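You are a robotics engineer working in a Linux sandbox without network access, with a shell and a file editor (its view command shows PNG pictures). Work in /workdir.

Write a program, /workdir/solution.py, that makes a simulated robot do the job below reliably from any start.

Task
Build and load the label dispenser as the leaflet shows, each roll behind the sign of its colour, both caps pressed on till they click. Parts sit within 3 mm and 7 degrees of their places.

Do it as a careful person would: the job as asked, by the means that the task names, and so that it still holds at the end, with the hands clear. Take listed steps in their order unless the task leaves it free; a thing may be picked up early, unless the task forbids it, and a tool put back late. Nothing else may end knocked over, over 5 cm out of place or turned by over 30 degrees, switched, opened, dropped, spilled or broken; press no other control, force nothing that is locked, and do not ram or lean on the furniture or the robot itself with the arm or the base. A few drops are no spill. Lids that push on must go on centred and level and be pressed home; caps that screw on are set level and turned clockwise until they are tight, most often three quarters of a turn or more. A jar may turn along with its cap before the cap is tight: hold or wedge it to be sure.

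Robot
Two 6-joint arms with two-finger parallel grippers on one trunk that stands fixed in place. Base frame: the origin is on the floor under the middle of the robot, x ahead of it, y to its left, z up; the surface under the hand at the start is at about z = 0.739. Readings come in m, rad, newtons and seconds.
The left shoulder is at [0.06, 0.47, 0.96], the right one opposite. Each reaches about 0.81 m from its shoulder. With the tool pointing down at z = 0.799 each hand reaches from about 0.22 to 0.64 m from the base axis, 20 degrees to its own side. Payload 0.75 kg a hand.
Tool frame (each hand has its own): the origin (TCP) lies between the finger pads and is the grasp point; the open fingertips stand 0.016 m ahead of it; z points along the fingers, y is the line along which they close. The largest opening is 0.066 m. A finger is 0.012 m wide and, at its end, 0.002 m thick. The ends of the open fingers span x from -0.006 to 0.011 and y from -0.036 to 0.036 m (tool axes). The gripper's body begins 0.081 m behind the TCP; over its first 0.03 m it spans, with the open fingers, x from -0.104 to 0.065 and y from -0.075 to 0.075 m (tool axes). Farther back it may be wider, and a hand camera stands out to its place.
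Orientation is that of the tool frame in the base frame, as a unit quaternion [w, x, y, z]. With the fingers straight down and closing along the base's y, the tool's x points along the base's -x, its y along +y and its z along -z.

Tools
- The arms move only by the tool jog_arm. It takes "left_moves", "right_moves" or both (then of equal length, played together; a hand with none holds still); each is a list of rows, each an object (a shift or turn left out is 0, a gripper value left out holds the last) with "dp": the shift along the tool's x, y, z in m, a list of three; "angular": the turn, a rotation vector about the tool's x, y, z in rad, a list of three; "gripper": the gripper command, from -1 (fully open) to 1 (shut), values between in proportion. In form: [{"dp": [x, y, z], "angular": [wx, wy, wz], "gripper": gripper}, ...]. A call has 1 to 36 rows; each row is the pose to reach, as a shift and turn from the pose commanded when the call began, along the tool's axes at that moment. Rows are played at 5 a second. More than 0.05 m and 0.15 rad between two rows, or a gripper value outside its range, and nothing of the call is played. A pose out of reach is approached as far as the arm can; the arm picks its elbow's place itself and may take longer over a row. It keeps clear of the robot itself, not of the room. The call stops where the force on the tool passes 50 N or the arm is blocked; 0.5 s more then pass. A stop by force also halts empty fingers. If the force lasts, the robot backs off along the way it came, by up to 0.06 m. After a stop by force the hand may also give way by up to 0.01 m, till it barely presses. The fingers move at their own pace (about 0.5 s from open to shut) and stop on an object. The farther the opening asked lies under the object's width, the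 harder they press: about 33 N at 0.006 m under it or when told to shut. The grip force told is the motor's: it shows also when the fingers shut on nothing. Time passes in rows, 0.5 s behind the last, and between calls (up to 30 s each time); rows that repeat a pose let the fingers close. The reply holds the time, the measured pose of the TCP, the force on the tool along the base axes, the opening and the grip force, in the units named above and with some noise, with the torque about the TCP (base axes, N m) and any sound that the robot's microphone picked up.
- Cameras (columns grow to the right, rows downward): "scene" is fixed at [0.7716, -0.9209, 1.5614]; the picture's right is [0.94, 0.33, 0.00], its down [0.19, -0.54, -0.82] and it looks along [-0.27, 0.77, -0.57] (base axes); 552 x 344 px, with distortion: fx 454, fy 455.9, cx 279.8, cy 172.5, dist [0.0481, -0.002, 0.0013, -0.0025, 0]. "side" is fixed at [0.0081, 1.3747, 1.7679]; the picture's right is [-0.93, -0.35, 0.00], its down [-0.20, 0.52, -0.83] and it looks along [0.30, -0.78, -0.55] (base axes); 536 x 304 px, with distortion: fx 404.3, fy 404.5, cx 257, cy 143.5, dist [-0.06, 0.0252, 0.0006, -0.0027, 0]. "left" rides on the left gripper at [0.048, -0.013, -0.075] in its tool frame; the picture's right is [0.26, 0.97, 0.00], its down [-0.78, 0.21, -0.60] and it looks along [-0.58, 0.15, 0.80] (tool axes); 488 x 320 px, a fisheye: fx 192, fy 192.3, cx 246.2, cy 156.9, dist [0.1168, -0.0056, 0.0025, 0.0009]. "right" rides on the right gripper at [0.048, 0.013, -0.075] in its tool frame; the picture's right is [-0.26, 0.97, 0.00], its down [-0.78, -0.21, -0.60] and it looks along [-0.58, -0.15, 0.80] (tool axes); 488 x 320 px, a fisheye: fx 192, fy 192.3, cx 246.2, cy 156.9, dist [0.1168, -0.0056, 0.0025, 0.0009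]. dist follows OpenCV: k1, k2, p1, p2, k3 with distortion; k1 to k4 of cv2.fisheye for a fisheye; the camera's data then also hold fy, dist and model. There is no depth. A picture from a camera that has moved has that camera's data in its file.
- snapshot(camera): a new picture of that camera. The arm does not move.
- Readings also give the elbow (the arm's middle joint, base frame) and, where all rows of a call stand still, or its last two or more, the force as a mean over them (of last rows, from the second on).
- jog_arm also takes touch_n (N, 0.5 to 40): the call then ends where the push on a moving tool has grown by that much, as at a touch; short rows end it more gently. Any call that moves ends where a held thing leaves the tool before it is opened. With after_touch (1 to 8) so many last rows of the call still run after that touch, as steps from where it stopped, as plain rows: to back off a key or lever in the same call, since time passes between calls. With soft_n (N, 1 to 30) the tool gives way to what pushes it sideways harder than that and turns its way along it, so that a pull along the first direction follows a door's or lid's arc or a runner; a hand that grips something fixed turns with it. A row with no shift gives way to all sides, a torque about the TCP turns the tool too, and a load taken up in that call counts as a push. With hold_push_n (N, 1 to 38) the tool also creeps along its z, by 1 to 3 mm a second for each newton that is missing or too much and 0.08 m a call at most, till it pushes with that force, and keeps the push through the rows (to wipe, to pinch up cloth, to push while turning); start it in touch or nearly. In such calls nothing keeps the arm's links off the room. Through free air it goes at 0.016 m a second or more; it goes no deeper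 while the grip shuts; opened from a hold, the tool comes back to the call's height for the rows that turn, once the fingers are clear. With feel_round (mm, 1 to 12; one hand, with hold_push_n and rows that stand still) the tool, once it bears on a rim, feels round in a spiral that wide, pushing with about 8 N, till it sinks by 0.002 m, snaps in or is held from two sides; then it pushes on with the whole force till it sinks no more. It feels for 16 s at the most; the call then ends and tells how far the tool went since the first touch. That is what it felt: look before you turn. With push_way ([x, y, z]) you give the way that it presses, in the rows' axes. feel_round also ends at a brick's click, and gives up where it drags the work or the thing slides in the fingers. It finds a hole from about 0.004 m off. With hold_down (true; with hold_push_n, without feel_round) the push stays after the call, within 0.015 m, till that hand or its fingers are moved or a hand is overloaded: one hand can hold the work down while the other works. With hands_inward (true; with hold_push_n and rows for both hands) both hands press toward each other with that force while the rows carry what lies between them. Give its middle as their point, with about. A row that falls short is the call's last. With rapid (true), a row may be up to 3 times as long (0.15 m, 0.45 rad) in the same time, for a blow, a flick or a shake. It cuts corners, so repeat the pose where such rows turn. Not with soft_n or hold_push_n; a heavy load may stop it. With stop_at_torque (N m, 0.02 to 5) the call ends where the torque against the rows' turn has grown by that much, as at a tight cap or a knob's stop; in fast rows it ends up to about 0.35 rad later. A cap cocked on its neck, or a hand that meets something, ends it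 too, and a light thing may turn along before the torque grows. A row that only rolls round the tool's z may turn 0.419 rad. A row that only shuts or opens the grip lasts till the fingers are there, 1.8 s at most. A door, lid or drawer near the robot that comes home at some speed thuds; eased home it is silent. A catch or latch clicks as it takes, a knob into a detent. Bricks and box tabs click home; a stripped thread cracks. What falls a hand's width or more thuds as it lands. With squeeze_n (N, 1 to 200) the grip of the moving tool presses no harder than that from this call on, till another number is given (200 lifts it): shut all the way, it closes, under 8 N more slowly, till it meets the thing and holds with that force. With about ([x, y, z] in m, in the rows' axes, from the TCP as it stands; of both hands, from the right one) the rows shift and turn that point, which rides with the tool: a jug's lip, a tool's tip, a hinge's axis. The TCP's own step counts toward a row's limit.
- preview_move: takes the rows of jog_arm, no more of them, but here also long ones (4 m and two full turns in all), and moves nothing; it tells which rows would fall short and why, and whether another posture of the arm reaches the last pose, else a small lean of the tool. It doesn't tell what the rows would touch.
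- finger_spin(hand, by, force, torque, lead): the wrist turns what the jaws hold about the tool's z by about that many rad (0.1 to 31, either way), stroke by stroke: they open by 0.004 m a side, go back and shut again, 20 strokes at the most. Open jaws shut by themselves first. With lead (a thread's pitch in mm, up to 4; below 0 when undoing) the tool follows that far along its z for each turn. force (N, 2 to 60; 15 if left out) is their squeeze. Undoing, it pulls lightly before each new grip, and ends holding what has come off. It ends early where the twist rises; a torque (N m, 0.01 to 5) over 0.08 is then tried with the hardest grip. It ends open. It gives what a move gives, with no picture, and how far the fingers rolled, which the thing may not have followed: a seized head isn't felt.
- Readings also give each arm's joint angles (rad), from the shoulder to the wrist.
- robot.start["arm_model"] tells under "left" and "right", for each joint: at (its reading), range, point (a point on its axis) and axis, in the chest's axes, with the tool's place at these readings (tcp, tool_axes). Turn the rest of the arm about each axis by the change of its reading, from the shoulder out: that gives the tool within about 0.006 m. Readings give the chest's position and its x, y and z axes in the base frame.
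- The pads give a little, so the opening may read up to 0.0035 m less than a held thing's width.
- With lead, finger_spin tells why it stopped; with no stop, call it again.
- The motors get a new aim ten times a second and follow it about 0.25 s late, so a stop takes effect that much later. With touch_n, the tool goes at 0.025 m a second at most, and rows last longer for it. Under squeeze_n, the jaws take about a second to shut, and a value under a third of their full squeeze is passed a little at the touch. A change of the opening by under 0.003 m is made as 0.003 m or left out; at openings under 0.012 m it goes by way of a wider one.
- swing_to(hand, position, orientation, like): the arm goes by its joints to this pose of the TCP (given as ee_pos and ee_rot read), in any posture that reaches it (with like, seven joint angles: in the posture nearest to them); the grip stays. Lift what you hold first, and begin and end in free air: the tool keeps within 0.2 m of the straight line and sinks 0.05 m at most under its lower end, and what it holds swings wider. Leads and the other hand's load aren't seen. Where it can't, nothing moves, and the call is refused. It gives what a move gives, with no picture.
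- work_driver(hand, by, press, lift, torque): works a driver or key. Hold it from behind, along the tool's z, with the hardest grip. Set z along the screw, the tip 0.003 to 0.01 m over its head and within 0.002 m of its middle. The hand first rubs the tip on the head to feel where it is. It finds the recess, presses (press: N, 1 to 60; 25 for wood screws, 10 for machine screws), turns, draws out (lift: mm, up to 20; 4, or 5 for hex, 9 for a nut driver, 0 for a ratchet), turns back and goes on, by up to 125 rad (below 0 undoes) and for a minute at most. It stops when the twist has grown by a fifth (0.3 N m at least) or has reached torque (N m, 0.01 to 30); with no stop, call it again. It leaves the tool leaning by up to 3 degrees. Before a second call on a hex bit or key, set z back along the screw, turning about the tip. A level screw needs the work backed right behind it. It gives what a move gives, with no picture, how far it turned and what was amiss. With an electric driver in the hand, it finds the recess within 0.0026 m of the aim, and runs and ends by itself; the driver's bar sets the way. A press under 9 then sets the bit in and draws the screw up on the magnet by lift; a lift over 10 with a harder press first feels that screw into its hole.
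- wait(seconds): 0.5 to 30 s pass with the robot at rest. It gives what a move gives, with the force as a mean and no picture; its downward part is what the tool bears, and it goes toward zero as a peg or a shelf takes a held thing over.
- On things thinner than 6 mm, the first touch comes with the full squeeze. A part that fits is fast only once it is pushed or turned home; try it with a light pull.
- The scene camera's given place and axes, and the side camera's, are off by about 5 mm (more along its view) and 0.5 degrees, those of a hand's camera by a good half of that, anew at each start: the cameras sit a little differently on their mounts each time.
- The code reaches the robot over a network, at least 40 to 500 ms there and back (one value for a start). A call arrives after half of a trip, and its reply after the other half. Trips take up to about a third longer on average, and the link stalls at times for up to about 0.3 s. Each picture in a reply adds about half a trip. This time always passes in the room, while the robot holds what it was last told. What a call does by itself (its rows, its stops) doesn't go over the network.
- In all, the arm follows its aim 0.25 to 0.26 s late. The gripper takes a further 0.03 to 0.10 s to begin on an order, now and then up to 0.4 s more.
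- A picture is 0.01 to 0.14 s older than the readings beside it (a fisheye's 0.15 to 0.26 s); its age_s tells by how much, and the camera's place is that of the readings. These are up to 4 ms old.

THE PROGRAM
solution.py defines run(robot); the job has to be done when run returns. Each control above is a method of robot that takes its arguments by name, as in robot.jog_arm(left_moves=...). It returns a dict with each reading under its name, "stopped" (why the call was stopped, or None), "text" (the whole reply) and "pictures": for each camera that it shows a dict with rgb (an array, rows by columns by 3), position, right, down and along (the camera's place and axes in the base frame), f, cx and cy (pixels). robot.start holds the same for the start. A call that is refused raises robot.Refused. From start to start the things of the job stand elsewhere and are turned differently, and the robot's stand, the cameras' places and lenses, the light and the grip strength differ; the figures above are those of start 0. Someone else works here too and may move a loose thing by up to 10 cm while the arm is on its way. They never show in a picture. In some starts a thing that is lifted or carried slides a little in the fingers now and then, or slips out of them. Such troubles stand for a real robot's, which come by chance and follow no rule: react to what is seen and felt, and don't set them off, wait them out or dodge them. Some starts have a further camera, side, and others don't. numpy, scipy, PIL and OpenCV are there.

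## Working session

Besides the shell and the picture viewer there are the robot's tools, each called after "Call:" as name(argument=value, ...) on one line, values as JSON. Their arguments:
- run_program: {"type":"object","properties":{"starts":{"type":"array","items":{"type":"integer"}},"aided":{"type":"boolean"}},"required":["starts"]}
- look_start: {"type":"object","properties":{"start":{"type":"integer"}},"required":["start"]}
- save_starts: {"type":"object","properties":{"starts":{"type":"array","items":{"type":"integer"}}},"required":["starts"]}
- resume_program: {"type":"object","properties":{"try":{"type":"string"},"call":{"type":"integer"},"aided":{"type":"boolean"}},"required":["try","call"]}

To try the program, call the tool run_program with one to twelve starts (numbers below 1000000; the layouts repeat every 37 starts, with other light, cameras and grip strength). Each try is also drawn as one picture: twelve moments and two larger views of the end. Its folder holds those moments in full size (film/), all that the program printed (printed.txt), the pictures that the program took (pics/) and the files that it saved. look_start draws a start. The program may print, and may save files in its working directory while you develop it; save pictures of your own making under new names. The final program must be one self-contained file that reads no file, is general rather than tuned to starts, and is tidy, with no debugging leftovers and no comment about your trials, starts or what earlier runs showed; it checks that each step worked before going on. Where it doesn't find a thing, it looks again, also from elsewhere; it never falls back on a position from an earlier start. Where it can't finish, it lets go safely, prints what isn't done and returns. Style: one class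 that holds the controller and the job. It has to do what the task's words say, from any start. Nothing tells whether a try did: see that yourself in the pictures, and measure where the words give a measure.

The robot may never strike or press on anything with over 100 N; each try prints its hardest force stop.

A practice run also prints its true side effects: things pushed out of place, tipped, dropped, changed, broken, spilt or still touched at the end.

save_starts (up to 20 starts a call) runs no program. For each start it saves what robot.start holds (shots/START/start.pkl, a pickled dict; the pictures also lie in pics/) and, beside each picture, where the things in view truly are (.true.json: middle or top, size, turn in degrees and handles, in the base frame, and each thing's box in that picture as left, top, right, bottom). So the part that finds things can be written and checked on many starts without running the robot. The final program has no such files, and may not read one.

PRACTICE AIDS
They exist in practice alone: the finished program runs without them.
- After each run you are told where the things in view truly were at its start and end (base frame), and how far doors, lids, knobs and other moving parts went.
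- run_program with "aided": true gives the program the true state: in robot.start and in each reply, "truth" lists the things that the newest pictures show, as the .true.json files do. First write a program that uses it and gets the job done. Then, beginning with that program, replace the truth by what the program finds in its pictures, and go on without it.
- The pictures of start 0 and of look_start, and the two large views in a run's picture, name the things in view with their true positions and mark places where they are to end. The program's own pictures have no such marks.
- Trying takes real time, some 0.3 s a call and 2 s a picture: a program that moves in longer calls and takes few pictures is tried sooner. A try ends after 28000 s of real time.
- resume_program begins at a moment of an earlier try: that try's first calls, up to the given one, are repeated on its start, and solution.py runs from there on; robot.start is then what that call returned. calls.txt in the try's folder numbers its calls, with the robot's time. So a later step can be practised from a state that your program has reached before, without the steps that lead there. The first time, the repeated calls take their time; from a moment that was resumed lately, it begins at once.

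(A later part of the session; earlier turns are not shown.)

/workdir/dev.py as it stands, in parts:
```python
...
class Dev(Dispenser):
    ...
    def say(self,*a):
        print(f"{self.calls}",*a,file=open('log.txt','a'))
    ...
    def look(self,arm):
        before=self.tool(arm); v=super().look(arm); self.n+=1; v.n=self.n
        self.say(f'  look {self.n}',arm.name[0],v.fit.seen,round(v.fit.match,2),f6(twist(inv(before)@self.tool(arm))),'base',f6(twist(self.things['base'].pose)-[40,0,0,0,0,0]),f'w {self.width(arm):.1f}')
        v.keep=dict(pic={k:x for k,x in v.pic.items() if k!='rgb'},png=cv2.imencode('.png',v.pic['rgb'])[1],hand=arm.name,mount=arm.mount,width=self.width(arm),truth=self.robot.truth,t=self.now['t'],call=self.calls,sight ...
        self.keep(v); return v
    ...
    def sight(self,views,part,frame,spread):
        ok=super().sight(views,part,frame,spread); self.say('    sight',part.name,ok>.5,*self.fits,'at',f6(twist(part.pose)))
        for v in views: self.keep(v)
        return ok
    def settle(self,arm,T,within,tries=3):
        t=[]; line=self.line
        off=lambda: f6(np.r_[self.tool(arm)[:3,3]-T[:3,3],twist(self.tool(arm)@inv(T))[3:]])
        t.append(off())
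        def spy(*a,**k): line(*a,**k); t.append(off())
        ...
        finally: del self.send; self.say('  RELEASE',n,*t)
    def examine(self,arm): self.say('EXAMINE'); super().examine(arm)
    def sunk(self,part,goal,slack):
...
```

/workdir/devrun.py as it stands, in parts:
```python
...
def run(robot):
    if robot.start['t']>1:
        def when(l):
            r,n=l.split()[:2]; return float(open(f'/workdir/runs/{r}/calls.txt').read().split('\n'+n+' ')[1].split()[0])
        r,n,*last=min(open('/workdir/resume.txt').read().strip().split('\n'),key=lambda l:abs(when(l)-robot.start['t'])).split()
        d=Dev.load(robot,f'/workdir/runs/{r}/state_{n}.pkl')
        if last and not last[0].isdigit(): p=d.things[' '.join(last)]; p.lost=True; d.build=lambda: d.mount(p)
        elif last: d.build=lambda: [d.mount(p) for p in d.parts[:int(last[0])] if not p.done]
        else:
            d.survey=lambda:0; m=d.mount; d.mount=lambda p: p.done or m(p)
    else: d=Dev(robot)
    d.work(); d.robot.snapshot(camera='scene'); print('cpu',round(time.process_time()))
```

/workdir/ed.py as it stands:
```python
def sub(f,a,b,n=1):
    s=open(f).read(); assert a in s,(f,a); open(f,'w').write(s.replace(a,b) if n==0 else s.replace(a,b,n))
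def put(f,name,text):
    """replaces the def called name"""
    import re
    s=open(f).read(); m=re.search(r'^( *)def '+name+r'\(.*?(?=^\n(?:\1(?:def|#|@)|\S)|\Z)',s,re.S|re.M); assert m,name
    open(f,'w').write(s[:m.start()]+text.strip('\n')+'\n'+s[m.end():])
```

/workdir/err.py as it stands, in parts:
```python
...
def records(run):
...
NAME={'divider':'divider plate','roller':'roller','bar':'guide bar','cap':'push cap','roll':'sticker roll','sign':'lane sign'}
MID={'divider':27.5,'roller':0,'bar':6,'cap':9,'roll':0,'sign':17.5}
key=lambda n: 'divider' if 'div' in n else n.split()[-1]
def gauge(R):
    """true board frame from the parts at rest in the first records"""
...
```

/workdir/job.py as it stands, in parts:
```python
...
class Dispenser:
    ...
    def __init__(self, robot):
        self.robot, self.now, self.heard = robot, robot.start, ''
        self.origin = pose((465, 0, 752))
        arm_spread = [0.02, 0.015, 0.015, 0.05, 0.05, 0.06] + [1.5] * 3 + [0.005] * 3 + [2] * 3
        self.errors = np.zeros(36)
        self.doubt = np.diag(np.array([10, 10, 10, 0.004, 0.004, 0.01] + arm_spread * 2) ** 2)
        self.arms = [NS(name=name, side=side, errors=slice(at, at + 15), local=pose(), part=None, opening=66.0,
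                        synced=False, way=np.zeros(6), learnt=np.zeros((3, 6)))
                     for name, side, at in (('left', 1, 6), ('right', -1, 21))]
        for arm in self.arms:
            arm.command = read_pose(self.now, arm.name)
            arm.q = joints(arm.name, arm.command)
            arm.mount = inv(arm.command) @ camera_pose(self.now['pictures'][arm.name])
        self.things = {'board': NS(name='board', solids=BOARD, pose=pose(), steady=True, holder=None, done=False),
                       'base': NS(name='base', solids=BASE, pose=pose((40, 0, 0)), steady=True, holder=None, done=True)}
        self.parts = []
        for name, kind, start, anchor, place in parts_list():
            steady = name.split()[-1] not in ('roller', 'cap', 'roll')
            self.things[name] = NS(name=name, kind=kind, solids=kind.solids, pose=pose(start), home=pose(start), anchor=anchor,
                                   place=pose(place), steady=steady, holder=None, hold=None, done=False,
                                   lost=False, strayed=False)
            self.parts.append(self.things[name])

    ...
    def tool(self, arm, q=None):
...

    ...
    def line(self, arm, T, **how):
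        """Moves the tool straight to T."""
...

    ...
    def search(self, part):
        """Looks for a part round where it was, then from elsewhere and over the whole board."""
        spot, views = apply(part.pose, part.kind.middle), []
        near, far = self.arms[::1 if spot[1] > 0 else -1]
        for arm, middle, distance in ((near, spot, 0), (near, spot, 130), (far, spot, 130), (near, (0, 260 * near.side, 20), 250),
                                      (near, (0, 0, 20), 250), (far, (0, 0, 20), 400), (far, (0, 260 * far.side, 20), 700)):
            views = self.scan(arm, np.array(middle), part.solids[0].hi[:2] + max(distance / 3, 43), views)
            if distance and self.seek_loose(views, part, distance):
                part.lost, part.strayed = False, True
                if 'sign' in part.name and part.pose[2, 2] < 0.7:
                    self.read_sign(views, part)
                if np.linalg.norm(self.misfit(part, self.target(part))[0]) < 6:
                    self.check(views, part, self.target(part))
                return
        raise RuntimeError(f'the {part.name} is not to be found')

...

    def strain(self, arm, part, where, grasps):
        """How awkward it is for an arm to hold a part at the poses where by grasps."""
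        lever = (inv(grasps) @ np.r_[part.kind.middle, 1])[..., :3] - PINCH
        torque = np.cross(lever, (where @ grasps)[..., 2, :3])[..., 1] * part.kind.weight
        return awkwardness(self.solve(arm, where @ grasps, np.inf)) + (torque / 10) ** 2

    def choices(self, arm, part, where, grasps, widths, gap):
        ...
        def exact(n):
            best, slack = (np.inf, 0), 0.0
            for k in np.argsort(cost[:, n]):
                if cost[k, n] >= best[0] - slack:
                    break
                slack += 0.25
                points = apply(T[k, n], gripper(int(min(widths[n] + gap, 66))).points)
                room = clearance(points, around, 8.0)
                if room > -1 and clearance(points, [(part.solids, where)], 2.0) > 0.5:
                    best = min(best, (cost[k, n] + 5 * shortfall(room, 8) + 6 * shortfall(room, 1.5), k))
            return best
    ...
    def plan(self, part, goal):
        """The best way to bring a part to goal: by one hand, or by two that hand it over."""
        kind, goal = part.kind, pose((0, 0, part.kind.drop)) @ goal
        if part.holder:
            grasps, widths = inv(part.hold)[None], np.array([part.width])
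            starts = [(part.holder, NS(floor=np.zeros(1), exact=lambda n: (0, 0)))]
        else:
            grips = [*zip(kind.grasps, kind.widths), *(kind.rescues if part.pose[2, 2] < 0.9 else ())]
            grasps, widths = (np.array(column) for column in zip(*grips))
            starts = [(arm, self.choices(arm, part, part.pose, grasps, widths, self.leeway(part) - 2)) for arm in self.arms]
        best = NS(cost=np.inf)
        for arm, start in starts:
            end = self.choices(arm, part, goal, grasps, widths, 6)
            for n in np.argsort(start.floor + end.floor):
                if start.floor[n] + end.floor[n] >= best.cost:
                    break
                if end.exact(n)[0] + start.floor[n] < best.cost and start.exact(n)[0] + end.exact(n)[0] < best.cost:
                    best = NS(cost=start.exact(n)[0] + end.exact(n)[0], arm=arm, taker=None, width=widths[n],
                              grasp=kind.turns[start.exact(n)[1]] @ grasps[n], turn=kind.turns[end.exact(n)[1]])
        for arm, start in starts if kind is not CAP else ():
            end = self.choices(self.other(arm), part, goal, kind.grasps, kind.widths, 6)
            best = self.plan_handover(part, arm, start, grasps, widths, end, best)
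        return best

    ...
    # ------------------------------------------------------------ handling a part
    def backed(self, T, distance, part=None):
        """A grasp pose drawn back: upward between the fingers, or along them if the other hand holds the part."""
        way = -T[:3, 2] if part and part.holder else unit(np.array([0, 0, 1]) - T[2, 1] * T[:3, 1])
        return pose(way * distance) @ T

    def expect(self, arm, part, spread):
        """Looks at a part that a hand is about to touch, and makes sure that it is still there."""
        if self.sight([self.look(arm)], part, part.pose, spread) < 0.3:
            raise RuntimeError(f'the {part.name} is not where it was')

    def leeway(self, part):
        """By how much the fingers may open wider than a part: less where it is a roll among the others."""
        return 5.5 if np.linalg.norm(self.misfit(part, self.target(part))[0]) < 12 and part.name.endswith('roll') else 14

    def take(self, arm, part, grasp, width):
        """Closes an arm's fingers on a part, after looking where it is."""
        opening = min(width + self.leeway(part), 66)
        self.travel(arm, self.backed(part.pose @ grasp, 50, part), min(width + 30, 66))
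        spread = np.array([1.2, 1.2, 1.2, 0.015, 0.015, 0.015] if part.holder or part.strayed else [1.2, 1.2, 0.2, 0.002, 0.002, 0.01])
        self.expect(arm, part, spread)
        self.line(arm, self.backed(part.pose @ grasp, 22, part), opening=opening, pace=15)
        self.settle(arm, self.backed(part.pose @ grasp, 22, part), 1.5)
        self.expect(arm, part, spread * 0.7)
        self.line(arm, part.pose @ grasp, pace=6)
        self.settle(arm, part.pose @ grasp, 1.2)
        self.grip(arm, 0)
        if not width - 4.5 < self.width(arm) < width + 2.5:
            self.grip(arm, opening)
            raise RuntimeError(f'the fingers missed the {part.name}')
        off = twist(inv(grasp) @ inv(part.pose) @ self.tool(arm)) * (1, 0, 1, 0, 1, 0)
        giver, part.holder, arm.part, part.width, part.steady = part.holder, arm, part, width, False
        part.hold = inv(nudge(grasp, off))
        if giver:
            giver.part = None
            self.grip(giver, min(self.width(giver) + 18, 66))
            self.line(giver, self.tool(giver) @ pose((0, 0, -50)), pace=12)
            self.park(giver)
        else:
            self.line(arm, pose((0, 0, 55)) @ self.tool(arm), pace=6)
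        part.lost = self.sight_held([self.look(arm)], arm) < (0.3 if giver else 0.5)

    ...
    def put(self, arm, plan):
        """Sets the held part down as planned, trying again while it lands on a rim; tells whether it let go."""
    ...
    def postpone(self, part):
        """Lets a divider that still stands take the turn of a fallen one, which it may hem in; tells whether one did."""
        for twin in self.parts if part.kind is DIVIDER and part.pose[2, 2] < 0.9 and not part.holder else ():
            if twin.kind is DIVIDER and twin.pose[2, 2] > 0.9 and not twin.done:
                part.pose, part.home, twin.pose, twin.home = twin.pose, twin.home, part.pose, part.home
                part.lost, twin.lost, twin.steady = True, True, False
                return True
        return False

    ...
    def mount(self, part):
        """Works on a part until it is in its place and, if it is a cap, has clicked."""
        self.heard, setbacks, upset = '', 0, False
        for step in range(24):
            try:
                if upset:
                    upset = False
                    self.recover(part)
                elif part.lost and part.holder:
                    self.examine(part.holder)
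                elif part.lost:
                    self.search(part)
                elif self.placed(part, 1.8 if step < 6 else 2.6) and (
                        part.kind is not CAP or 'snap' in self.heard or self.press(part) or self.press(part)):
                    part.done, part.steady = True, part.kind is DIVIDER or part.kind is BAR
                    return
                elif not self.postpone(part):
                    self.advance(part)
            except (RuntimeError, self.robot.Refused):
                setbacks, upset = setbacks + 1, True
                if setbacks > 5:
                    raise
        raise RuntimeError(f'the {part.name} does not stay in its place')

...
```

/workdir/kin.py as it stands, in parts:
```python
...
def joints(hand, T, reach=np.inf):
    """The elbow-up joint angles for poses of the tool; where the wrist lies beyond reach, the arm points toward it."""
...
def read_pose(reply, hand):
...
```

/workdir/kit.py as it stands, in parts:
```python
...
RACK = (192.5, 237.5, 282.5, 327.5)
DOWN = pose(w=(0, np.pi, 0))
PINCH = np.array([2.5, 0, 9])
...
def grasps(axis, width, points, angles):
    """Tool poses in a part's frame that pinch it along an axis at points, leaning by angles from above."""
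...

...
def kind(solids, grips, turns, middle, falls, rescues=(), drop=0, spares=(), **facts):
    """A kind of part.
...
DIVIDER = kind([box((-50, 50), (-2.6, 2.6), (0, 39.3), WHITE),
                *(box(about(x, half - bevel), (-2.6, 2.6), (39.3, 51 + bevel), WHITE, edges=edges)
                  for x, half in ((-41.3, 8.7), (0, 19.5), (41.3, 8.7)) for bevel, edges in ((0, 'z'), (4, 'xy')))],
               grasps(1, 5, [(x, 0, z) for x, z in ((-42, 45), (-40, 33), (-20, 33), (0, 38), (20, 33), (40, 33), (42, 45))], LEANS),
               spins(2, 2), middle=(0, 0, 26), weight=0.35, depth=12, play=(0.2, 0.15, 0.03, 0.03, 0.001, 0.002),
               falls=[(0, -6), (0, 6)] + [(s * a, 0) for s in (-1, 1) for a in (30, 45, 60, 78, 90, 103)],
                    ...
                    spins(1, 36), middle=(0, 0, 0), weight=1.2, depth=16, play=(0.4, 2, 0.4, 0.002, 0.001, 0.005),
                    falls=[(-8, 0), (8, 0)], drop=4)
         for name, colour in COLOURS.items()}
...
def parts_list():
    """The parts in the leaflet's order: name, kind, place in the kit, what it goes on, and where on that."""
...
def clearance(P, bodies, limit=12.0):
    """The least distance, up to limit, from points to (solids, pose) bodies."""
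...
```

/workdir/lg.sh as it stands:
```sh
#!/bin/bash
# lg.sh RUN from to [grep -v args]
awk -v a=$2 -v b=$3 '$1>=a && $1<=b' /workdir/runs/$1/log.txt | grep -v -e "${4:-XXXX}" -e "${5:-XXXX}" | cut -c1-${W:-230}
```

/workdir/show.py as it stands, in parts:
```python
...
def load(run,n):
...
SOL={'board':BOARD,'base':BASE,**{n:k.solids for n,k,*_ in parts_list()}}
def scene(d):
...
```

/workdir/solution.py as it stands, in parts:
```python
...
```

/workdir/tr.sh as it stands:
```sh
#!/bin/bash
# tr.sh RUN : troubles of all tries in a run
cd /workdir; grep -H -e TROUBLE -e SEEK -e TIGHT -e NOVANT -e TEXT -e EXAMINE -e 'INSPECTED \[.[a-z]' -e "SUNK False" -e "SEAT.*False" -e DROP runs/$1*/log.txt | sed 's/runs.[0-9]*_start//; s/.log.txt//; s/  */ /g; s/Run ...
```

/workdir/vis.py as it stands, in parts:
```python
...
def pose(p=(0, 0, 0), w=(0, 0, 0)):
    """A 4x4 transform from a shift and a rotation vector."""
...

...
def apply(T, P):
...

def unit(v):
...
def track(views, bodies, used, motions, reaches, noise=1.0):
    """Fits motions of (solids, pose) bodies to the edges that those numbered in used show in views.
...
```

```bash
cd /workdir; mkdir -p bak/r033 && cp vis.py kin.py kit.py job.py dev.py bak/r033/; W=170 ./tr.sh 033 | head -70; OMP_NUM_THREADS=1 E=1.7 python3 err.py 033 | grep -v "^$" | cut -c1-250
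```

```text
1001:259 TEXT stopped in row 14 (right hand): the held thing left the tool; the commanded pose is now the measured one
1001:260 TROUBLE ('the guide bar slipped out') 
1001:264 SEEK guide bar loose True [83, 84] [13.1, 12.1, 11.9] mid [-104.1 -1.7 13.6] 2 -23 -6]
1001:272 TEXT stopped in row 13 (right hand): the held thing left the tool; the commanded pose is now the measured one
1001:273 TROUBLE ('the guide bar slipped out') 
1001:277 SEEK guide bar loose True [87, 88] [13.3, 12.7, 12.5] mid [-104.2 -3.7 13.5] 2 -17 -18]
1001:311 TROUBLE ('the left cap is not where it was') 
1001:316 SEEK left cap loose True [101, 102] [6.4, 6.3, 6.2] mid [-114.2 -183.2 9.3] 0 -0 131]
1001:626 SEAT divider 2 False 40 0.42 [-0.0 0.0 0.0 | -1 -0 -0] 40 0.46 [-0.8 0.8 0.5 | 13 -2 -7]
2002:508 SEAT green roll False 275 0.85 [-0.8 -1.9 0.9 | 1 0 2] 275 0.86 [-0.9 -1.8 1.2 | 7 11 0]
2002:656 SEAT divider 3 False 54 0.40 [-0.0 0.0 -0.0 | -11 -0 -0] 54 0.53 [-1.0 0.9 0.3 | 8 -6 -5]
2004:169 SEEK divider 4 held False [53, 54] [11.5, 11.5, 11.5] mid [63.4 89.5 56.3] 4 7 5]
2004:283 SEEK guide bar held False [88, 89] [18.1, 18.0, 18.1] mid [-24.8 -0.1 34. ] -1 6 2]
2004:432 TROUBLE ('the fingers missed the red roll') 
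2004:439 SEEK red roll loose False [133, 134] [15.2, 15.1, 15.0] mid [ 85. -265.1 34.5] 2 -0 -0]
2004:444 SEEK red roll loose False [133, 134, 135] [17.3, 17.3, 17.0] mid [ 85. -265.1 34.5] 2 -0 -0]
2004:448 SEEK red roll loose False [133, 134, 135, 136] [18.1, 17.2, 14.7] mid [ 85. -265.1 34.5] 2 -0 -0]
2004:450 SEEK red roll loose False [133, 134, 135, 136, 137] [17.7, 14.2, 13.7] mid [ 85. -265.1 34.5] 2 -0 -0]
2004:455 SEEK red roll loose False [133, 134, 135, 136, 137, 138] [17.9, 16.7, 14.4] mid [ 85. -265.1 34.5] 2 -0 -0]
2004:457 SEEK red roll loose False [133, 134, 135, 136, 137, 138, 139] [17.1, 13.9, 13.2] mid [ 85. -265.1 34.5] 2 -0 -0]
2004:464 SEEK red roll loose False [140, 141] [11.0, 10.8, 10.5] mid [ 85. -265.1 34.5] 2 -0 -0]
2004:468 SEEK red roll loose False [140, 141, 142] [13.4, 13.3, 13.2] mid [ 85. -265.1 34.5] 2 -0 -0]
2004:473 SEEK red roll loose False [140, 141, 142, 143] [14.7, 14.6, 14.3] mid [ 85. -265.1 34.5] 2 -0 -0]
2004:477 SEEK red roll loose False [140, 141, 142, 143, 144] [14.6, 14.3, 14.1] mid [ 85. -265.1 34.5] 2 -0 -0]
2004:482 SEEK red roll loose False [140, 141, 142, 143, 144, 145] [14.5, 14.4, 14.1] mid [ 85. -265.1 34.5] 2 -0 -0]
2004:484 SEEK red roll loose False [140, 141, 142, 143, 144, 145, 146] [13.8, 13.8, 13.5] mid [ 85. -265.1 34.5] 2 -0 -0]
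2004:491 SEEK red roll loose False [147, 148] [11.1, 11.1, 11.1] mid [ 85. -265.1 34.5] 2 -0 -0]
2004:495 SEEK red roll loose False [147, 148, 149] [13.7, 13.6, 13.2] mid [ 85. -265.1 34.5] 2 -0 -0]
2004:500 SEEK red roll loose False [147, 148, 149, 150] [15.1, 15.0, 14.9] mid [ 85. -265.1 34.5] 2 -0 -0]
2004:504 SEEK red roll loose False [147, 148, 149, 150, 151] [15.0, 14.8, 14.5] mid [ 85. -265.1 34.5] 2 -0 -0]
2004:509 SEEK red roll loose False [147, 148, 149, 150, 151, 152] [15.1, 14.8, 14.7] mid [ 85. -265.1 34.5] 2 -0 -0]
2004:511 SEEK red roll loose False [147, 148, 149, 150, 151, 152, 153] [14.5, 14.3, 14.1] mid [ 85. -265.1 34.5] 2 -0 -0]
2004:518 SEEK red roll loose False [154, 155] [11.1, 11.1, 11.0] mid [ 85. -265.1 34.5] 2 -0 -0]
2004:522 SEEK red roll loose False [154, 155, 156] [13.6, 13.4, 13.4] mid [ 85. -265.1 34.5] 2 -0 -0]
2004:527 SEEK red roll loose False [154, 155, 156, 157] [15.0, 15.0, 14.8] mid [ 85. -265.1 34.5] 2 -0 -0]
2004:531 SEEK red roll loose False [154, 155, 156, 157, 158] [14.9, 14.8, 14.6] mid [ 85. -265.1 34.5] 2 -0 -0]
2004:536 SEEK red roll loose False [154, 155, 156, 157, 158, 159] [15.0, 15.0, 14.7] mid [ 85. -265.1 34.5] 2 -0 -0]
2004:538 SEEK red roll loose False [154, 155, 156, 157, 158, 159, 160] [14.4, 14.3, 14.2] mid [ 85. -265.1 34.5] 2 -0 -0]
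2004:545 SEEK red roll loose False [161, 162] [11.1, 11.0, 10.8] mid [ 85. -265.1 34.5] 2 -0 -0]
2004:549 SEEK red roll loose False [161, 162, 163] [13.7, 13.5, 13.3] mid [ 85. -265.1 34.5] 2 -0 -0]
2004:554 SEEK red roll loose False [161, 162, 163, 164] [15.3, 15.0, 14.7] mid [ 85. -265.1 34.5] 2 -0 -0]
2004:558 SEEK red roll loose False [161, 162, 163, 164, 165] [14.9, 14.8, 14.6] mid [ 85. -265.1 34.5] 2 -0 -0]
2004:563 SEEK red roll loose False [161, 162, 163, 164, 165, 166] [14.9, 14.7, 14.6] mid [ 85. -265.1 34.5] 2 -0 -0]
2004:565 SEEK red roll loose False [161, 162, 163, 164, 165, 166, 167] [14.5, 14.5, 14.3] mid [ 85. -265.1 34.5] 2 -0 -0]
2016:247 SEAT far roller False 58 0.73 [-0.1 0.1 -0.0 | 0 -0 0] 58 0.78 [-1.3 0.2 -0.2 | -2 -0 -8]
2016:393 TROUBLE ('the right cap is not where it was') 
2016:397 SEEK right cap loose True [120, 121] [8.5, 8.1, 8.0] mid [ -94.8 -354. 9.6] -0 -0 79]
2016:423 SUNK False [-0.0 -0.1 5.2 | 4 -6 -0]
2017:241 SEAT far roller False 62 0.63 [0.1 -1.6 0.0 | -0 0 -0] 62 0.66 [0.7 -1.6 0.1 | -2 0 -1]
2017:272 SEAT far roller False 71 0.88 [0.7 2.4 0.0 | 0 -0 -3] 74 0.92 [1.0 2.5 1.1 | -11 0 -3]
2017:290 SEEK far roller held False [88, 89] [1.9, 1.8, 1.7] mid [90.6 -2.9 94.7] 17 6 15]
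2017:311 SEAT far roller False 68 0.95 [0.5 3.0 0.0 | -0 0 -2] 68 0.96 [0.6 3.1 0.5 | -5 0 -3]
2017:385 SEAT near roller False 56 0.68 [0.1 -2.2 0.0 | -0 -0 -0] 56 0.70 [0.7 -2.3 0.2 | -3 -0 -1]
2017:639 SEAT green roll False 235 0.85 [-0.6 -1.9 0.2 | 0 0 -0] 235 0.85 [-0.7 -1.7 0.3 | 8 4 -1]
2020:36 SEEK divider 1 held False [12, 13] [3.5, 3.4, 3.4] mid [ 64.2 -89. 51.7] 5 11 6]
2020:164 SEEK far roller held False [56, 57] [7.4, 7.1, 6.7] mid [89.5 0.4 76.5] 3 -259 -10]
2020:267 NOVANTAGE right [-194.6 -503. 242.5] 2.7s
2020:299 TROUBLE ('the right cap is not where it was') 
2020:305 SEEK right cap loose True [97, 98] [8.4, 8.3, 8.1] mid [ -61.4 -360.5 9.4] -0 -0 -88]
2020:593 SEAT divider 4 False 18 0.25 [0.0 -0.0 -0.0 | 5 0 0] 18 0.48 [0.4 0.6 2.4 | -5 11 -2]
2025:396 TROUBLE ('the red roll is not where it was') 
2025:402 SEEK red roll loose False [129, 130] [7.8, 7.6, 7.0] mid [ 85.6 -265.1 34.5] -0 -0 -2]
2025:407 SEEK red roll loose True [129, 130, 131] [7.5, 7.3, 7.3] mid [ 92. -304.2 35. ] -17 -4 561]
2025:605 SEAT divider 4 False 23 0.42 [0.0 -0.0 -0.0 | 17 0 0] 23 0.53 [1.1 -0.0 -0.9 | -6 10 -1]
2027:166 SEEK divider 4 held False [51, 52] [10.9, 10.7, 10.9] mid [63.3 88.8 66. ] 4 4 3]
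2027:636 SEAT red roll False 220 0.78 [-1.1 1.9 0.4 | 1 0 2] 220 0.80 [-1.8 1.7 1.1 | 6 0 3]
2030:101 SEEK divider 2 held False [29, 30] [8.2, 7.5, 7.5] mid [ 63.4 -27.9 71.8] 3 7 -3139]
2030:212 SEAT far roller False 63 0.88 [-0.1 1.1 0.0 | -0 0 -0] 63 0.92 [-0.4 0.9 0.3 | 2 0 2]
2030:434 SEAT yellow roll False 280 0.79 [0.0 3.0 1.5 | 0 0 0] 281 0.79 [-0.0 3.1 2.4 | 8 -6 1]
2030:663 SUNK False [-0.9 -2.0 9.1 | -6 6 0]
033_start1001 base [ 0.6 -0.  -0.1] believed-true [-0.6  0.1  0.1]
  near roller [-1.9  1.2  0.4][ 0.6 -0.4 -0.3]  red roll [-1.2  1.7 -0.1][-0.1 -0.6  0.5]
033_start1006 base [ 0.2 -0.3  0.1] believed-true [-0.1  0.5 -0.1]
033_start2002 base [ 0.5 -0.  -0.1] believed-true [-0.5 -0.2  0.1]
  near roller [-1.1  1.8  0.4][-0.  -0.6 -0.3]
033_start2004 base [-0.4 -0.6 -0.1] believed-true [-0.2  0.3  0.1]
  red roll [  21.8 -324.7  -47.1][-0.4  0.2  0.2]  green roll [  22.1 -112.7  -39.1][-0.7 -6.7 -7.9]  red sign [   4.3 -399.4  -31. ][0.2 0.  0.1]  yellow sign [   4.3 -189.4  -31. ][0.2 0.  0.1]  green sign [   4.8 -204.4  -31. ][-0.3 -0.   0.1]
033_start2014 base [-0.4  0.5 -0.1] believed-true [ 0.3 -0.7  0.1]
  guide bar [-0.6 -1.6  0.5][ 0.3  0.9 -0.4]  yellow roll [ 0.9 -1.9 -0.1][-0.9  0.4  1.2]  red roll [ 0.9 -1.5 -0.1][-0.7  0.4  0.5]  green roll [ 1.1 -1.3 -0.1][-0.9  0.8  0.4]  yellow sign [-0.6 -1.6  0. ][-0.   0.6  0.1]
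033_start2016 base [0.3 0.3 0.1] believed-true [-0.2 -0.3 -0.1]
033_start2017 base [-0.2 -0.4  0.1] believed-true [-0.1  0.4 -0.1]
033_start2020 base [ 0.8  0.3 -0.1] believed-true [-1.3 -0.1  0.1]
  yellow sign [-1.6 -1.2  0. ][0.  0.7 0.1]
033_start2025 base [-0.2 -0.5  0.1] believed-true [-0.5  0.4 -0.1]
  yellow sign [1.  1.9 0. ][-0.7 -0.5 -0.1]  green sign [1.2 1.9 0. ][-0.7 -0.7 -0.1]
033_start2027 base [ 0.  -0.  -0.1] believed-true [-0.2  0.3  0.1]
  red roll [-1.   2.4 -0.1][-0.4 -0.3  0.5]  green sign [1.2 1.7 0. ][-0.4 -1.   0.1]
033_start2030 base [-0.4  0.1  0.1] believed-true [ 0.  -0.1 -0.1]
033_start2034 base [-0.3 -0.  -0.1] believed-true [ 0.5 -0.2  0. ]
```

```bash
cd /workdir && ./lg.sh 033_start2004 420 440 | cut -c1-220; cat multi.py | head -30; cat show.py | head -30; OMP_NUM_THREADS=1 python3 - <<'EOF'
from err import *
R=records('runs/033_start2004'); G=gauge(R)
for c,t,cam,truth,O,state in R:
    if 418<=c<=445:
        print(c,round(t),cam,[(apply(inv(G),np.array(x['centre'])*1000).round(),{k:v for k,v in x.items() if k in('turn','turned','yaw','turn_deg','tilt')}) for x in truth or [] if x['name']=='sticker roll'])
print([x for x in R[-1][3] if x['name']=='sticker roll'])
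EOF
```

```text
424   look 131 r 700 0.87 [-0.1 0.3 0.3 | -0 -0 1] base [-0.5 0.1 0.0 | -0 -0 3] w 63.7
424     sight red roll True 129 0.94 [-0.1 -0.1 0.1 | 0 0 -2] 129 0.96 [0.1 -0.1 1.0 | 2 -0 -2] at [84.9 -265.1 34.6 | 0 0 -2]
425     settle [0.3 -0.3 -0.8 | -1 0 -0]
426   look 132 r 704 0.89 [-0.0 0.0 0.1 | 0 0 -0] base [-0.5 0.1 0.0 | -0 -0 3] w 59.8
426     sight red roll True 152 0.73 [-0.1 -0.1 0.2 | 0 0 -0] 152 0.91 [0.1 0.0 1.2 | 1 0 2] at [85.0 -265.1 35.8 | 2 -0 -0]
430     settle [6.3 -1.3 11.4 | 9 -28 -8] [4.3 -0.2 11.1 | 17 -16 -14] [5.3 -0.6 11.0 | 15 -24 -10] [4.3 -0.3 11.0 | 13 -20 -8]
432 TROUBLE RuntimeError('the fingers missed the red roll') 
436   vantage right [  31.3 -316.2  108.1] 2.9s
437   look 133 r 743 0.82 [-0.9 -0.0 -0.2 | 2 2 -1] base [-0.5 -0.0 0.0 | -0 -0 3] w 65.9
438   vantage right [  59.  -398.    90.1] 0.7s
439   look 134 r 561 0.79 [0.7 -0.2 -0.4 | -5 -1 -2] base [-0.5 -0.0 0.0 | -0 -0 3] w 65.9
439   SEEK red roll loose False [133, 134] [15.2, 15.1, 15.0] mid [  85.  -265.1   34.5]  2 -0 -0]
# multi.py run:n:name ... : crops round a thing, raw beside overlay
import sys
from show import *
s=float(os.environ.get('S',2)); R=int(os.environ.get('H',70)); ims=[]
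for a in sys.argv[1:]:
    run,n,name=a.split(':'); d=load(run,int(n)); kind={n:k for n,k,*_ in parts_list()}[name]
    u,v=project(d.pic,apply(inv(d.camera)@d.state[name],kind.middle)); x,y=int((487-u)*s),int((319-v)*s); r=int(R*s)
    pair=[np.pad(overlay(d,s,raw),((4*r,4*r),(4*r,4*r),(0,0)))[y+3*r:y+5*r,x+4*r-int(r*.6):x+4*r+int(r*.6)] for raw in (True,False)]
    im=np.hstack(pair[:1 if "R" in os.environ else 2]).copy(); cv2.putText(im,a[-18:],(2,12),0,.4,(255,255,255)); ims.append(im)
c=int(os.environ.get('C',3))
while len(ims)%c: ims.append(ims[0]*0)
cv2.imwrite('v/a.png',np.vstack([np.hstack(ims[i:i+c]) for i in range(0,len(ims),c)]))
# show.py run n1 n2 ... : overlays of kept views -> v/a.png   (env S scale, C cols, R=1 raw, CROP=x0,y0,x1,y1 in flipped picture)
import sys,os,pickle,glob
from job import *
def load(run,n):
    d=pickle.load(open(f'runs/{run}/view{n:03d}.pkl','rb')); d['pic']['rgb']=cv2.imdecode(d['png'],1); return NS(**d)
SOL={'board':BOARD,'base':BASE,**{n:k.solids for n,k,*_ in parts_list()}}
def scene(d):
    view=make_view(d.pic,d.mount,d.width); view.camera=d.camera
    T,w=d.tools[d.hand=='left']
    view.others=[(gripper(round(w)).solids,T)]
    return view,[(SOL[n],T_) for n,T_ in d.state.items()]
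def overlay(d,s,raw=False):
    view,bodies=scene(d)
    im=(255*(d.pic['rgb'][:,:,::-1]/255.)**.7).astype(np.uint8); im=cv2.resize(im,None,fx=s,fy=s,interpolation=cv2.INTER_CUBIC)
    for k,n in enumerate(d.state):
        if raw: break
        e=visible_edges(view,bodies,k)
        if not len(e.P): continue
        uv=project(d.pic,apply(inv(d.camera)@bodies[k][1],e.P)); off,w=find_edges(*edge_profiles(view,uv,e.normal,e.contrast,2),2)
        for p,ok in zip(uv,(abs(off)<1)&(w>.3)):
            x,y=np.round((p+.5)*s-.5).astype(int); im[max(y,0):y+2,max(x,0):x+2]=((255,255,0) if n==d.held else (0,255,0)) if ok else (0,0,255)
    im=im[::-1,::-1].copy()
    if 'CROP' in os.environ:
        x0,y0,x1,y1=(int(int(v)*s) for v in os.environ['CROP'].split(',')); im=im[y0:y1,x0:x1].copy()
    return im
if __name__=='__main__':
    s=float(os.environ.get('S',1.5)); c=int(os.environ.get('C',2)); ims=[]
    for n in sys.argv[2:]:
        im=overlay(load(sys.argv[1],int(n)),s,'R' in os.environ); cv2.putText(im,n,(4,16),0,.6,(255,255,255),2); ims.append(im)
    while len(ims)%c: ims.append(ims[0]*0)
418 1162 left [(array([  85., -265.,   34.]), {'yaw': -90.0, 'tilt': 0}), (array([64., -0., 81.]), {'yaw': -90.0, 'tilt': 162}), (array([  85., -180.,   34.]), {'yaw': -90.0, 'tilt': 0})]
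424 1198 right [(array([  85., -265.,   34.]), {'yaw': -90.0, 'tilt': 0}), (array([64., -0., 81.]), {'yaw': -90.0, 'tilt': 162}), (array([  83., -210.,   35.]), {'yaw': -92.0, 'tilt': 2})]
426 1201 right [(array([  85., -265.,   34.]), {'yaw': -90.0, 'tilt': 0}), (array([64., -0., 81.]), {'yaw': -90.0, 'tilt': 162}), (array([  83., -210.,   35.]), {'yaw': -92.0, 'tilt': 2})]
437 1243 right [(array([  77., -236.,   41.]), {'yaw': -92.0, 'tilt': 44}), (array([64., -0., 81.]), {'yaw': -90.0, 'tilt': 162}), (array([  86., -173.,   42.]), {'yaw': -92.0, 'tilt': 44})]
439 1250 right [(array([  77., -236.,   41.]), {'yaw': -92.0, 'tilt': 44}), (array([64., -0., 81.]), {'yaw': -90.0, 'tilt': 162}), (array([  86., -173.,   42.]), {'yaw': -92.0, 'tilt': 44})]
444 1276 left [(array([  77., -236.,   41.]), {'yaw': -92.0, 'tilt': 44}), (array([64., -0., 81.]), {'yaw': -90.0, 'tilt': 162}), (array([  86., -173.,   42.]), {'yaw': -92.0, 'tilt': 44})]
[{'name': 'sticker roll', 'centre': [0.607, -0.222, 0.803], 'size': [0.046, 0.069, 0.069], 'yaw': -92.0, 'tilt': 44, 'foot_top_z': [0.757, 0.849]}, {'name': 'sticker roll', 'centre': [0.595, 0.014, 0.843], 'size': [0.046, 0.069, 0.069], 'yaw': -90.0, 'tilt': 162, 'foot_top_z': [0.8, 0.887]}, {'name': 'sticker roll', 'centre': [0.616, -0.159, 0.804], 'size': [0.046, 0.069, 0.069], 'yaw': -92.0, 'tilt': 44, 'foot_top_z': [0.758, 0.85]}]
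```

```bash
cd /workdir && S=1.3 R=1 python3 show.py 033_start2004 131 132 133 134 && sed -n '427,436p' runs/033_start2004/calls.txt | cut -c1-200
```

```text
427 1203.8 s jog_arm
428 1205.6 s jog_arm
429 1207.4 s jog_arm
430 1209.2 s jog_arm
431 1215.4 s jog_arm
432 1217.0 s jog_arm
433 1219.8 s jog_arm
434 1230.9 s jog_arm
435 1239.1 s jog_arm
436 1242.6 s jog_arm
```

View /workdir/v/a.png

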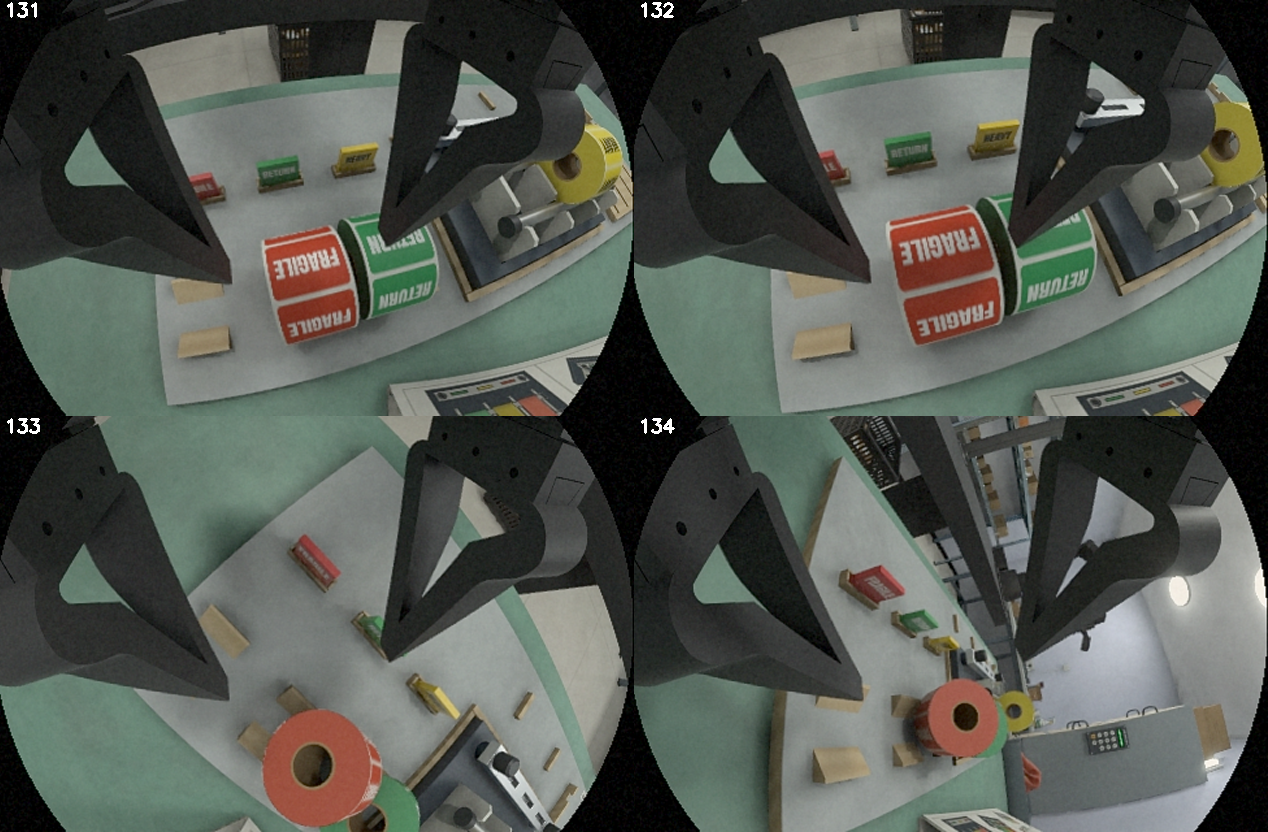

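```bash
cd /workdir && cat > t_nb.py <<'EOF'
import sys,re,glob
from show import *
from err import records,gauge,NAME,key,MID
from multiprocessing import Pool
KIND={n:k for n,k,*_ in parts_list()}
def one(run):
    out=[]; L=open(f'runs/{run}/log.txt').read().split('\n'); G=gauge(records('runs/'+run)); offs=[]
    for i,l in enumerate(L):
        if ' TOOK ' in l or 'fingers missed' in l:
            name=re.search(r'TOOK (.*) w |missed the (.*)\'',l); name=name[1] or name[2]
            j=i; ns=[]; st=None
            while ' plan ' not in L[j]:
                m=re.search(r' look (\d+)',L[j]); 
                if m: ns.append(int(m[1]))
                if 'settle' in L[j] and st is None: st=[list(map(float,x.split())) for x in re.findall(r'\[([^|]*)\|',L[j])]
                j-=1
            offs.append((run,name,st[0],st[-1]))
            for which,n in enumerate(sorted(ns)[:2]):
                d=load(run,n)
                if d.held: continue
                view,_=scene(d)
                for nb,T in d.state.items():
                    if nb==name or nb in('board','base') or abs(T[1,3])<125 or key(nb) not in('cap','roll','roller'): continue
                    if np.linalg.norm(T[:2,3]-d.state[name][:2,3])>160: continue
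                    b=[(SOL[nb],T)]+[(SOL[k],x) for k,x in d.state.items() if k!=nb]
                    f=track([view],b,[0],[([0],T,np.diag([4,4,.5,.005,.005,.04]))],(10,3,2,2),0.8)
                    c=[np.linalg.norm(apply(inv(G),np.array(t['centre'])*1000)[:2]-T[:2,3]) for t in d.truth if t['name']==NAME[key(nb)]]
                    out.append((run,n,which,name,nb,f.seen,f.match,min(c,default=-1)))
    return out,offs
if __name__=='__main__':
    runs=[r[5:] for a in sys.argv[1:] for r in sorted(glob.glob(f'runs/{a}_*'))]
    with Pool(6) as p: res=p.map(one,runs)
    out=sum((r[0] for r in res),[]); offs=sum((r[1] for r in res),[])
    pickle.dump((out,offs),open('nb.pkl','wb'))
    for pair in sorted({(key(o[3]),key(o[4]),o[2]) for o in out}):
        S=[o for o in out if (key(o[3]),key(o[4]),o[2])==pair]; ok=[o for o in S if o[7]<4]
        print(pair,len(S),'seen',np.percentile([o[5] for o in ok],(0,10,50)).round(),'match(seen>12)',np.percentile([o[6] for o in ok if o[5]>12] or [9],(0,5,50)).round(2),'moved',[(o[5],round(float(o[6]),2),round(o[7])) for o in S if o[7]>=4])
    for k in (2,3):
        A=np.array([o[k] for o in offs]); print(len(A),'xy',np.sort(np.hypot(A[:,0],A[:,1]))[-6:].round(1),'z',np.sort(A[:,2])[[0,1,2,3,-6,-5,-4,-3,-2,-1]])
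EOF
nproc; OMP_NUM_THREADS=1 timeout 560 python3 t_nb.py 026 030 033; grep -n "def shortfall" -A3 *.py | head -5
```

```text
2
('cap', 'cap', 0) 36 seen [24. 33. 40.] match(seen>12) [0.9 0.9 1. ] moved [(0, 0.0, 15), (44, 0.12, 13), (0, 0.0, 15), (36, 0.05, 13), (37, 0.11, 19), (0, 0.0, 15), (44, 0.75, 14), (36, 0.08, 13)]
('cap', 'cap', 1) 36 seen [ 0. 20. 42.] match(seen>12) [0.8 0.9 1. ] moved [(0, 0.0, 15), (47, 0.06, 13), (0, 0.0, 15), (21, 0.05, 13), (41, 0.11, 19), (26, 0.06, 15), (47, 0.16, 14), (20, 0.2, 13)]
('cap', 'roll', 0) 4 seen [ 0. 23. 90.] match(seen>12) [0.9 0.9 0.9] moved []
('cap', 'roll', 1) 4 seen [ 0. 20. 83.] match(seen>12) [0.9 0.9 0.9] moved []
('divider', 'roller', 0) 144 seen [0. 0. 8.] match(seen>12) [0.7 0.7 0.8] moved []
('divider', 'roller', 1) 144 seen [0. 0. 0.] match(seen>12) [0.8 0.8 0.9] moved []
('roll', 'roll', 0) 72 seen [ 84. 101. 131.] match(seen>12) [0.8 0.8 0.9] moved [(134, 0.27, 30), (171, 0.43, 10)]
('roll', 'roll', 1) 72 seen [ 83. 101. 135.] match(seen>12) [0.7 0.7 0.9] moved [(128, 0.23, 30), (215, 0.28, 10)]
('roller', 'roller', 0) 36 seen [ 0.  0. 17.] match(seen>12) [0.8 0.8 1. ] moved []
('roller', 'roller', 1) 36 seen [0. 0. 0.] match(seen>12) [1. 1. 1.] moved []
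651 xy [2.7 3.2 3.7 4.2 4.7 6.4] z [-4.3 -3.  -2.6 -2.4  2.8  2.8  2.9  3.2  4.6 11.4]
651 xy [1.6 1.6 1.7 1.8 2.2 4.3] z [-2.7 -2.4 -2.4 -2.3  2.2  2.2  2.6  2.6  2.6 11. ]
vis.py:40:def shortfall(value, wanted):
vis.py-41-    """A cost that rises from 0 to 1 as value falls from wanted to 0."""
vis.py-42-    return np.maximum(1 - value / np.asarray(wanted), 0) ** 2
vis.py-43-
```

```bash
cd /workdir && cat > e2.py <<'EOF'
from ed import *
sub('kit.py','''                    falls=[(-8, 0), (8, 0)], drop=4)''','''                    falls=[(a, 0) for a in (-65, -45, -25, -8, 8, 25, 45, 65, 90)], drop=4,
                    rescues=[(pose(w=(s * np.pi / 2, 0, 0)) @ T, width) for s in (-1, 1)
                             for T, width in grasps(1, 24, [(0, 22.5, 20)], range(-30, 31, 10))])''')
sub('job.py',"if room > -1 and clearance(points, [(part.solids, where)], 2.0) > 0.5:","if room > -1 and (part.name.endswith('roll') or clearance(points, [(part.solids, where)], 2.0) > 0.5):")
sub('job.py',"*(kind.rescues if part.pose[2, 2] < 0.9 else ())]","*(kind.rescues if self.fallen(part) else ())]")
sub('job.py','''    def strain(self, arm, part, where, grasps):''','''    def fallen(self, part):
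        return not part.holder and (part.pose @ part.kind.turns)[:, 2, 2].max() < 0.9

    def neighbours(self, part):
        """The loose parts near a resting one, which may have got into the way of the fingers."""
        return [other for other in self.parts if not (other is part or other.steady or other.done or part.holder)
                and np.linalg.norm(other.pose[:3, 3] - part.pose[:3, 3]) < 160]

    def strain(self, arm, part, where, grasps):''')
put('job.py','backed','''
    def backed(self, T, distance, part=None):
        """A grasp pose drawn back: upward between the fingers, or along them from a held part or a roll's core."""
        along = part and (part.holder or part.name.endswith('roll') and self.fallen(part))
        return pose((-T[:3, 2] if along else unit(np.array([0, 0, 1]) - T[2, 1] * T[:3, 1])) * distance) @ T
''')
put('job.py','expect','''
    def expect(self, arm, part, spread):
        """Looks at a part that a hand is about to touch, makes sure that it is still there, and returns the view."""
        view = self.look(arm)
        if self.sight([view], part, part.pose, spread) < 0.3:
            raise RuntimeError(f'the {part.name} is not where it was')
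        return view

    def disturbed(self, view, part):
        """Whether a view shows that neighbours of a part have been moved; those have to be found anew."""
        for other in self.neighbours(part):
            fit = self.fit([view], other, other.pose, other.pose, [2, 2, 0.5, 0.005, 0.005, 0.03], 6)
            other.lost = fit.seen > 15 and fit.match < 0.5 and not other.strayed
        return any(other.lost for other in self.neighbours(part))
''')
put('job.py','leeway','''
    def leeway(self, part):
        """By how much the fingers may open wider than a part: less where it is a roll close by another."""
        rolls = [other for other in self.parts if other is not part and other.name.endswith('roll') and part.name.endswith('roll')]
        return 5.5 if any(np.linalg.norm(other.pose[:3, 3] - part.pose[:3, 3]) < 68 for other in rolls) else 14
''')
sub('job.py','''        """Closes an arm's fingers on a part, after looking where it is."""''','''        """Closes an arm's fingers on a part, if it and its neighbours are seen to be where they were."""''')
sub('job.py','''        self.expect(arm, part, spread)
''','''        if self.disturbed(self.expect(arm, part, spread), part):
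            return
''')
sub('job.py','''        self.expect(arm, part, spread * 0.7)
        self.line(arm, part.pose @ grasp, pace=6)
        self.settle(arm, part.pose @ grasp, 1.2)
''','''        if self.disturbed(self.expect(arm, part, spread * 0.7), part):
            return
        self.line(arm, part.pose @ grasp, pace=6)
        if self.tool(arm)[2, 3] - (part.pose @ grasp)[2, 3] > 7:
            for other in self.neighbours(part):
                other.lost = True
            raise RuntimeError(f'the fingers do not get down to the {part.name}')
        self.settle(arm, part.pose @ grasp, 1.2)
''')
sub('job.py','''        spot, views = apply(part.pose, part.kind.middle), []
''','''        spot, views = apply(part.pose, part.kind.middle), []
        part.lost, part.strayed = False, True
''')
sub('job.py','''                part.lost, part.strayed = False, True
                if 'sign' ''','''                if 'sign' ''')
sub('job.py','''        for twin in self.parts if part.kind is DIVIDER and part.pose[2, 2] < 0.9 and not part.holder else ():
            if twin.kind is DIVIDER and twin.pose[2, 2] > 0.9 and not twin.done:''','''        for twin in self.parts if part.kind is DIVIDER and self.fallen(part) else ():
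            if twin.kind is DIVIDER and not self.fallen(twin) and not twin.done:''')
sub('job.py','''        for step in range(24):
            try:''','''        for step in range(24):
            unknown = [other for other in [part] + self.neighbours(part) if other.lost]
            try:''')
sub('job.py','''                elif part.lost:
                    self.search(part)
''','''                elif unknown:
                    self.search(unknown[0])
''')
sub('dev.py','''    def examine(self,arm)''','''    def disturbed(self,view,part):
        r=super().disturbed(view,part)
        if r: self.say('TEXT DISTURBED',[p.name for p in self.neighbours(part) if p.lost],self.fits[-1])
        return r
    def examine(self,arm)''')
EOF
python3 e2.py && python3 -c "import dev" && grep -n "postpone" -A9 job.py | head -14; ls runs/033_start2004/state_4*
```

```text
748:    def postpone(self, part):
749-        """Lets a divider that still stands take the turn of a fallen one, which it may hem in; tells whether one did."""
750-        for twin in self.parts if part.kind is DIVIDER and self.fallen(part) else ():
751-            if twin.kind is DIVIDER and not self.fallen(twin) and not twin.done:
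752-                part.pose, part.home, twin.pose, twin.home = twin.pose, twin.home, part.pose, part.home
753-                part.lost, twin.lost, twin.steady = True, True, False
754-                return True
755-        return False
756-
757-    def advance(self, part):
--
800:                elif not self.postpone(part):
801-                    self.advance(part)
802-            except (RuntimeError, self.robot.Refused):
runs/033_start2004/state_418.pkl
runs/033_start2004/state_44.pkl
```

```bash
cd /workdir && python3 - <<'EOF'
from ed import *
put('job.py','neighbours','''
    def neighbours(self, part):
        """The loose parts near a resting one, which may have got into the way of the fingers."""
        loose = [other for other in self.parts if other.name.endswith(LOOSE) and not (other is part or other.done or part.holder)]
        return [other for other in loose if np.linalg.norm(other.pose[:3, 3] - part.pose[:3, 3]) < 160]
''')
sub('job.py','''            steady = name.split()[-1] not in ('roller', 'cap', 'roll')
''','')
sub('job.py','''place=pose(place), steady=steady, holder=None, hold=None, done=False,
                                   lost=False, strayed=False)''','''place=pose(place), steady=not name.endswith(LOOSE), holder=None, hold=None,
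                                   done=False, lost=False, strayed=False)''')
sub('kit.py',"DOWN = pose","LOOSE = ('roller', 'cap', 'roll')\nDOWN = pose")
sub('devrun.py',"p.lost=True;","p.lost=True; [(setattr(a,'q',joints(a.name,read_pose(robot.start,a.name))),setattr(a,'synced',False)) for a in d.arms];")
EOF
cp runs/033_start2004/state_418.pkl runs/033_start2004/state_437.pkl; printf '033_start2004 418 12\n033_start2004 437 red roll\n' > resume.txt; cp devrun.py solution.py; python3 -c "import solution"
```

```text
(no output)
```

Call:
resume_program(try="033_start2004", call=418, aided=true)

```text
start 2004: the program ran to its end; ended at 1491 s after 100 calls; force stops 0; side effects: none; picture: runs/034_start2004/film.png
truly, at the start (base frame, m): divider plate middle [0.609, 0.342, 0.789], turned -90.0 degrees; divider plate middle [0.608, 0.297, 0.789], turned -90.0 degrees; divider plate middle [0.608, 0.252, 0.789], turned -90.0 degrees; divider plate middle [0.608, 0.207, 0.789], turned -90.0 degrees; roller middle [0.435, 0.275, 0.778], turned -90.0 degrees; roller middle [0.491, 0.275, 0.778], turned -90.0 degrees; sticker roll middle [0.615, -0.251, 0.796], turned -90.0 degrees; lane sign middle [0.509, -0.325, 0.779], turned -90.0 degrees; sticker roll middle [0.614, -0.336, 0.796], turned -90.0 degrees; lane sign middle [0.51, -0.175, 0.779], turned -90.0 degrees; sticker roll middle [0.615, -0.166, 0.796], turned -90.0 degrees; lane sign middle [0.51, -0.25, 0.779], turned -90.0 degrees; guide bar middle [0.426, 0.015, 0.776], turned -90.0 degrees; push cap middle [0.43, -0.185, 0.771], turned -90.0 degrees; push cap middle [0.43, -0.255, 0.771], turned -90.0 degrees; dispenser kit board middle [0.531, 0.015, 0.764], turned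 -90.0 degrees
truly, at the end (base frame, m): divider plate middle [0.595, 0.104, 0.795], turned -90.0 degrees; divider plate middle [0.595, 0.044, 0.795], turned -90.0 degrees; divider plate middle [0.595, -0.016, 0.795], turned 90.0 degrees; divider plate middle [0.595, -0.076, 0.795], turned 90.0 degrees; roller middle [0.622, 0.014, 0.813], turned -90.0 degrees; roller middle [0.568, 0.015, 0.813], turned -90.0 degrees; sticker roll middle [0.595, 0.075, 0.843], turned -90.0 degrees; lane sign middle [0.509, -0.325, 0.779], turned -90.0 degrees; sticker roll middle [0.595, 0.014, 0.843], turned -90.0 degrees; lane sign middle [0.51, -0.175, 0.779], turned -90.0 degrees; sticker roll middle [0.595, -0.045, 0.843], turned -90.0 degrees; lane sign middle [0.51, -0.25, 0.779], turned -90.0 degrees; guide bar middle [0.507, 0.014, 0.796], turned -90.0 degrees; push cap middle [0.507, 0.112, 0.811], turned 13.0 degrees; push cap middle [0.507, -0.084, 0.811], turned 64.0 degrees
Not done: red sign, yellow sign, green sign.
cpu 40
```

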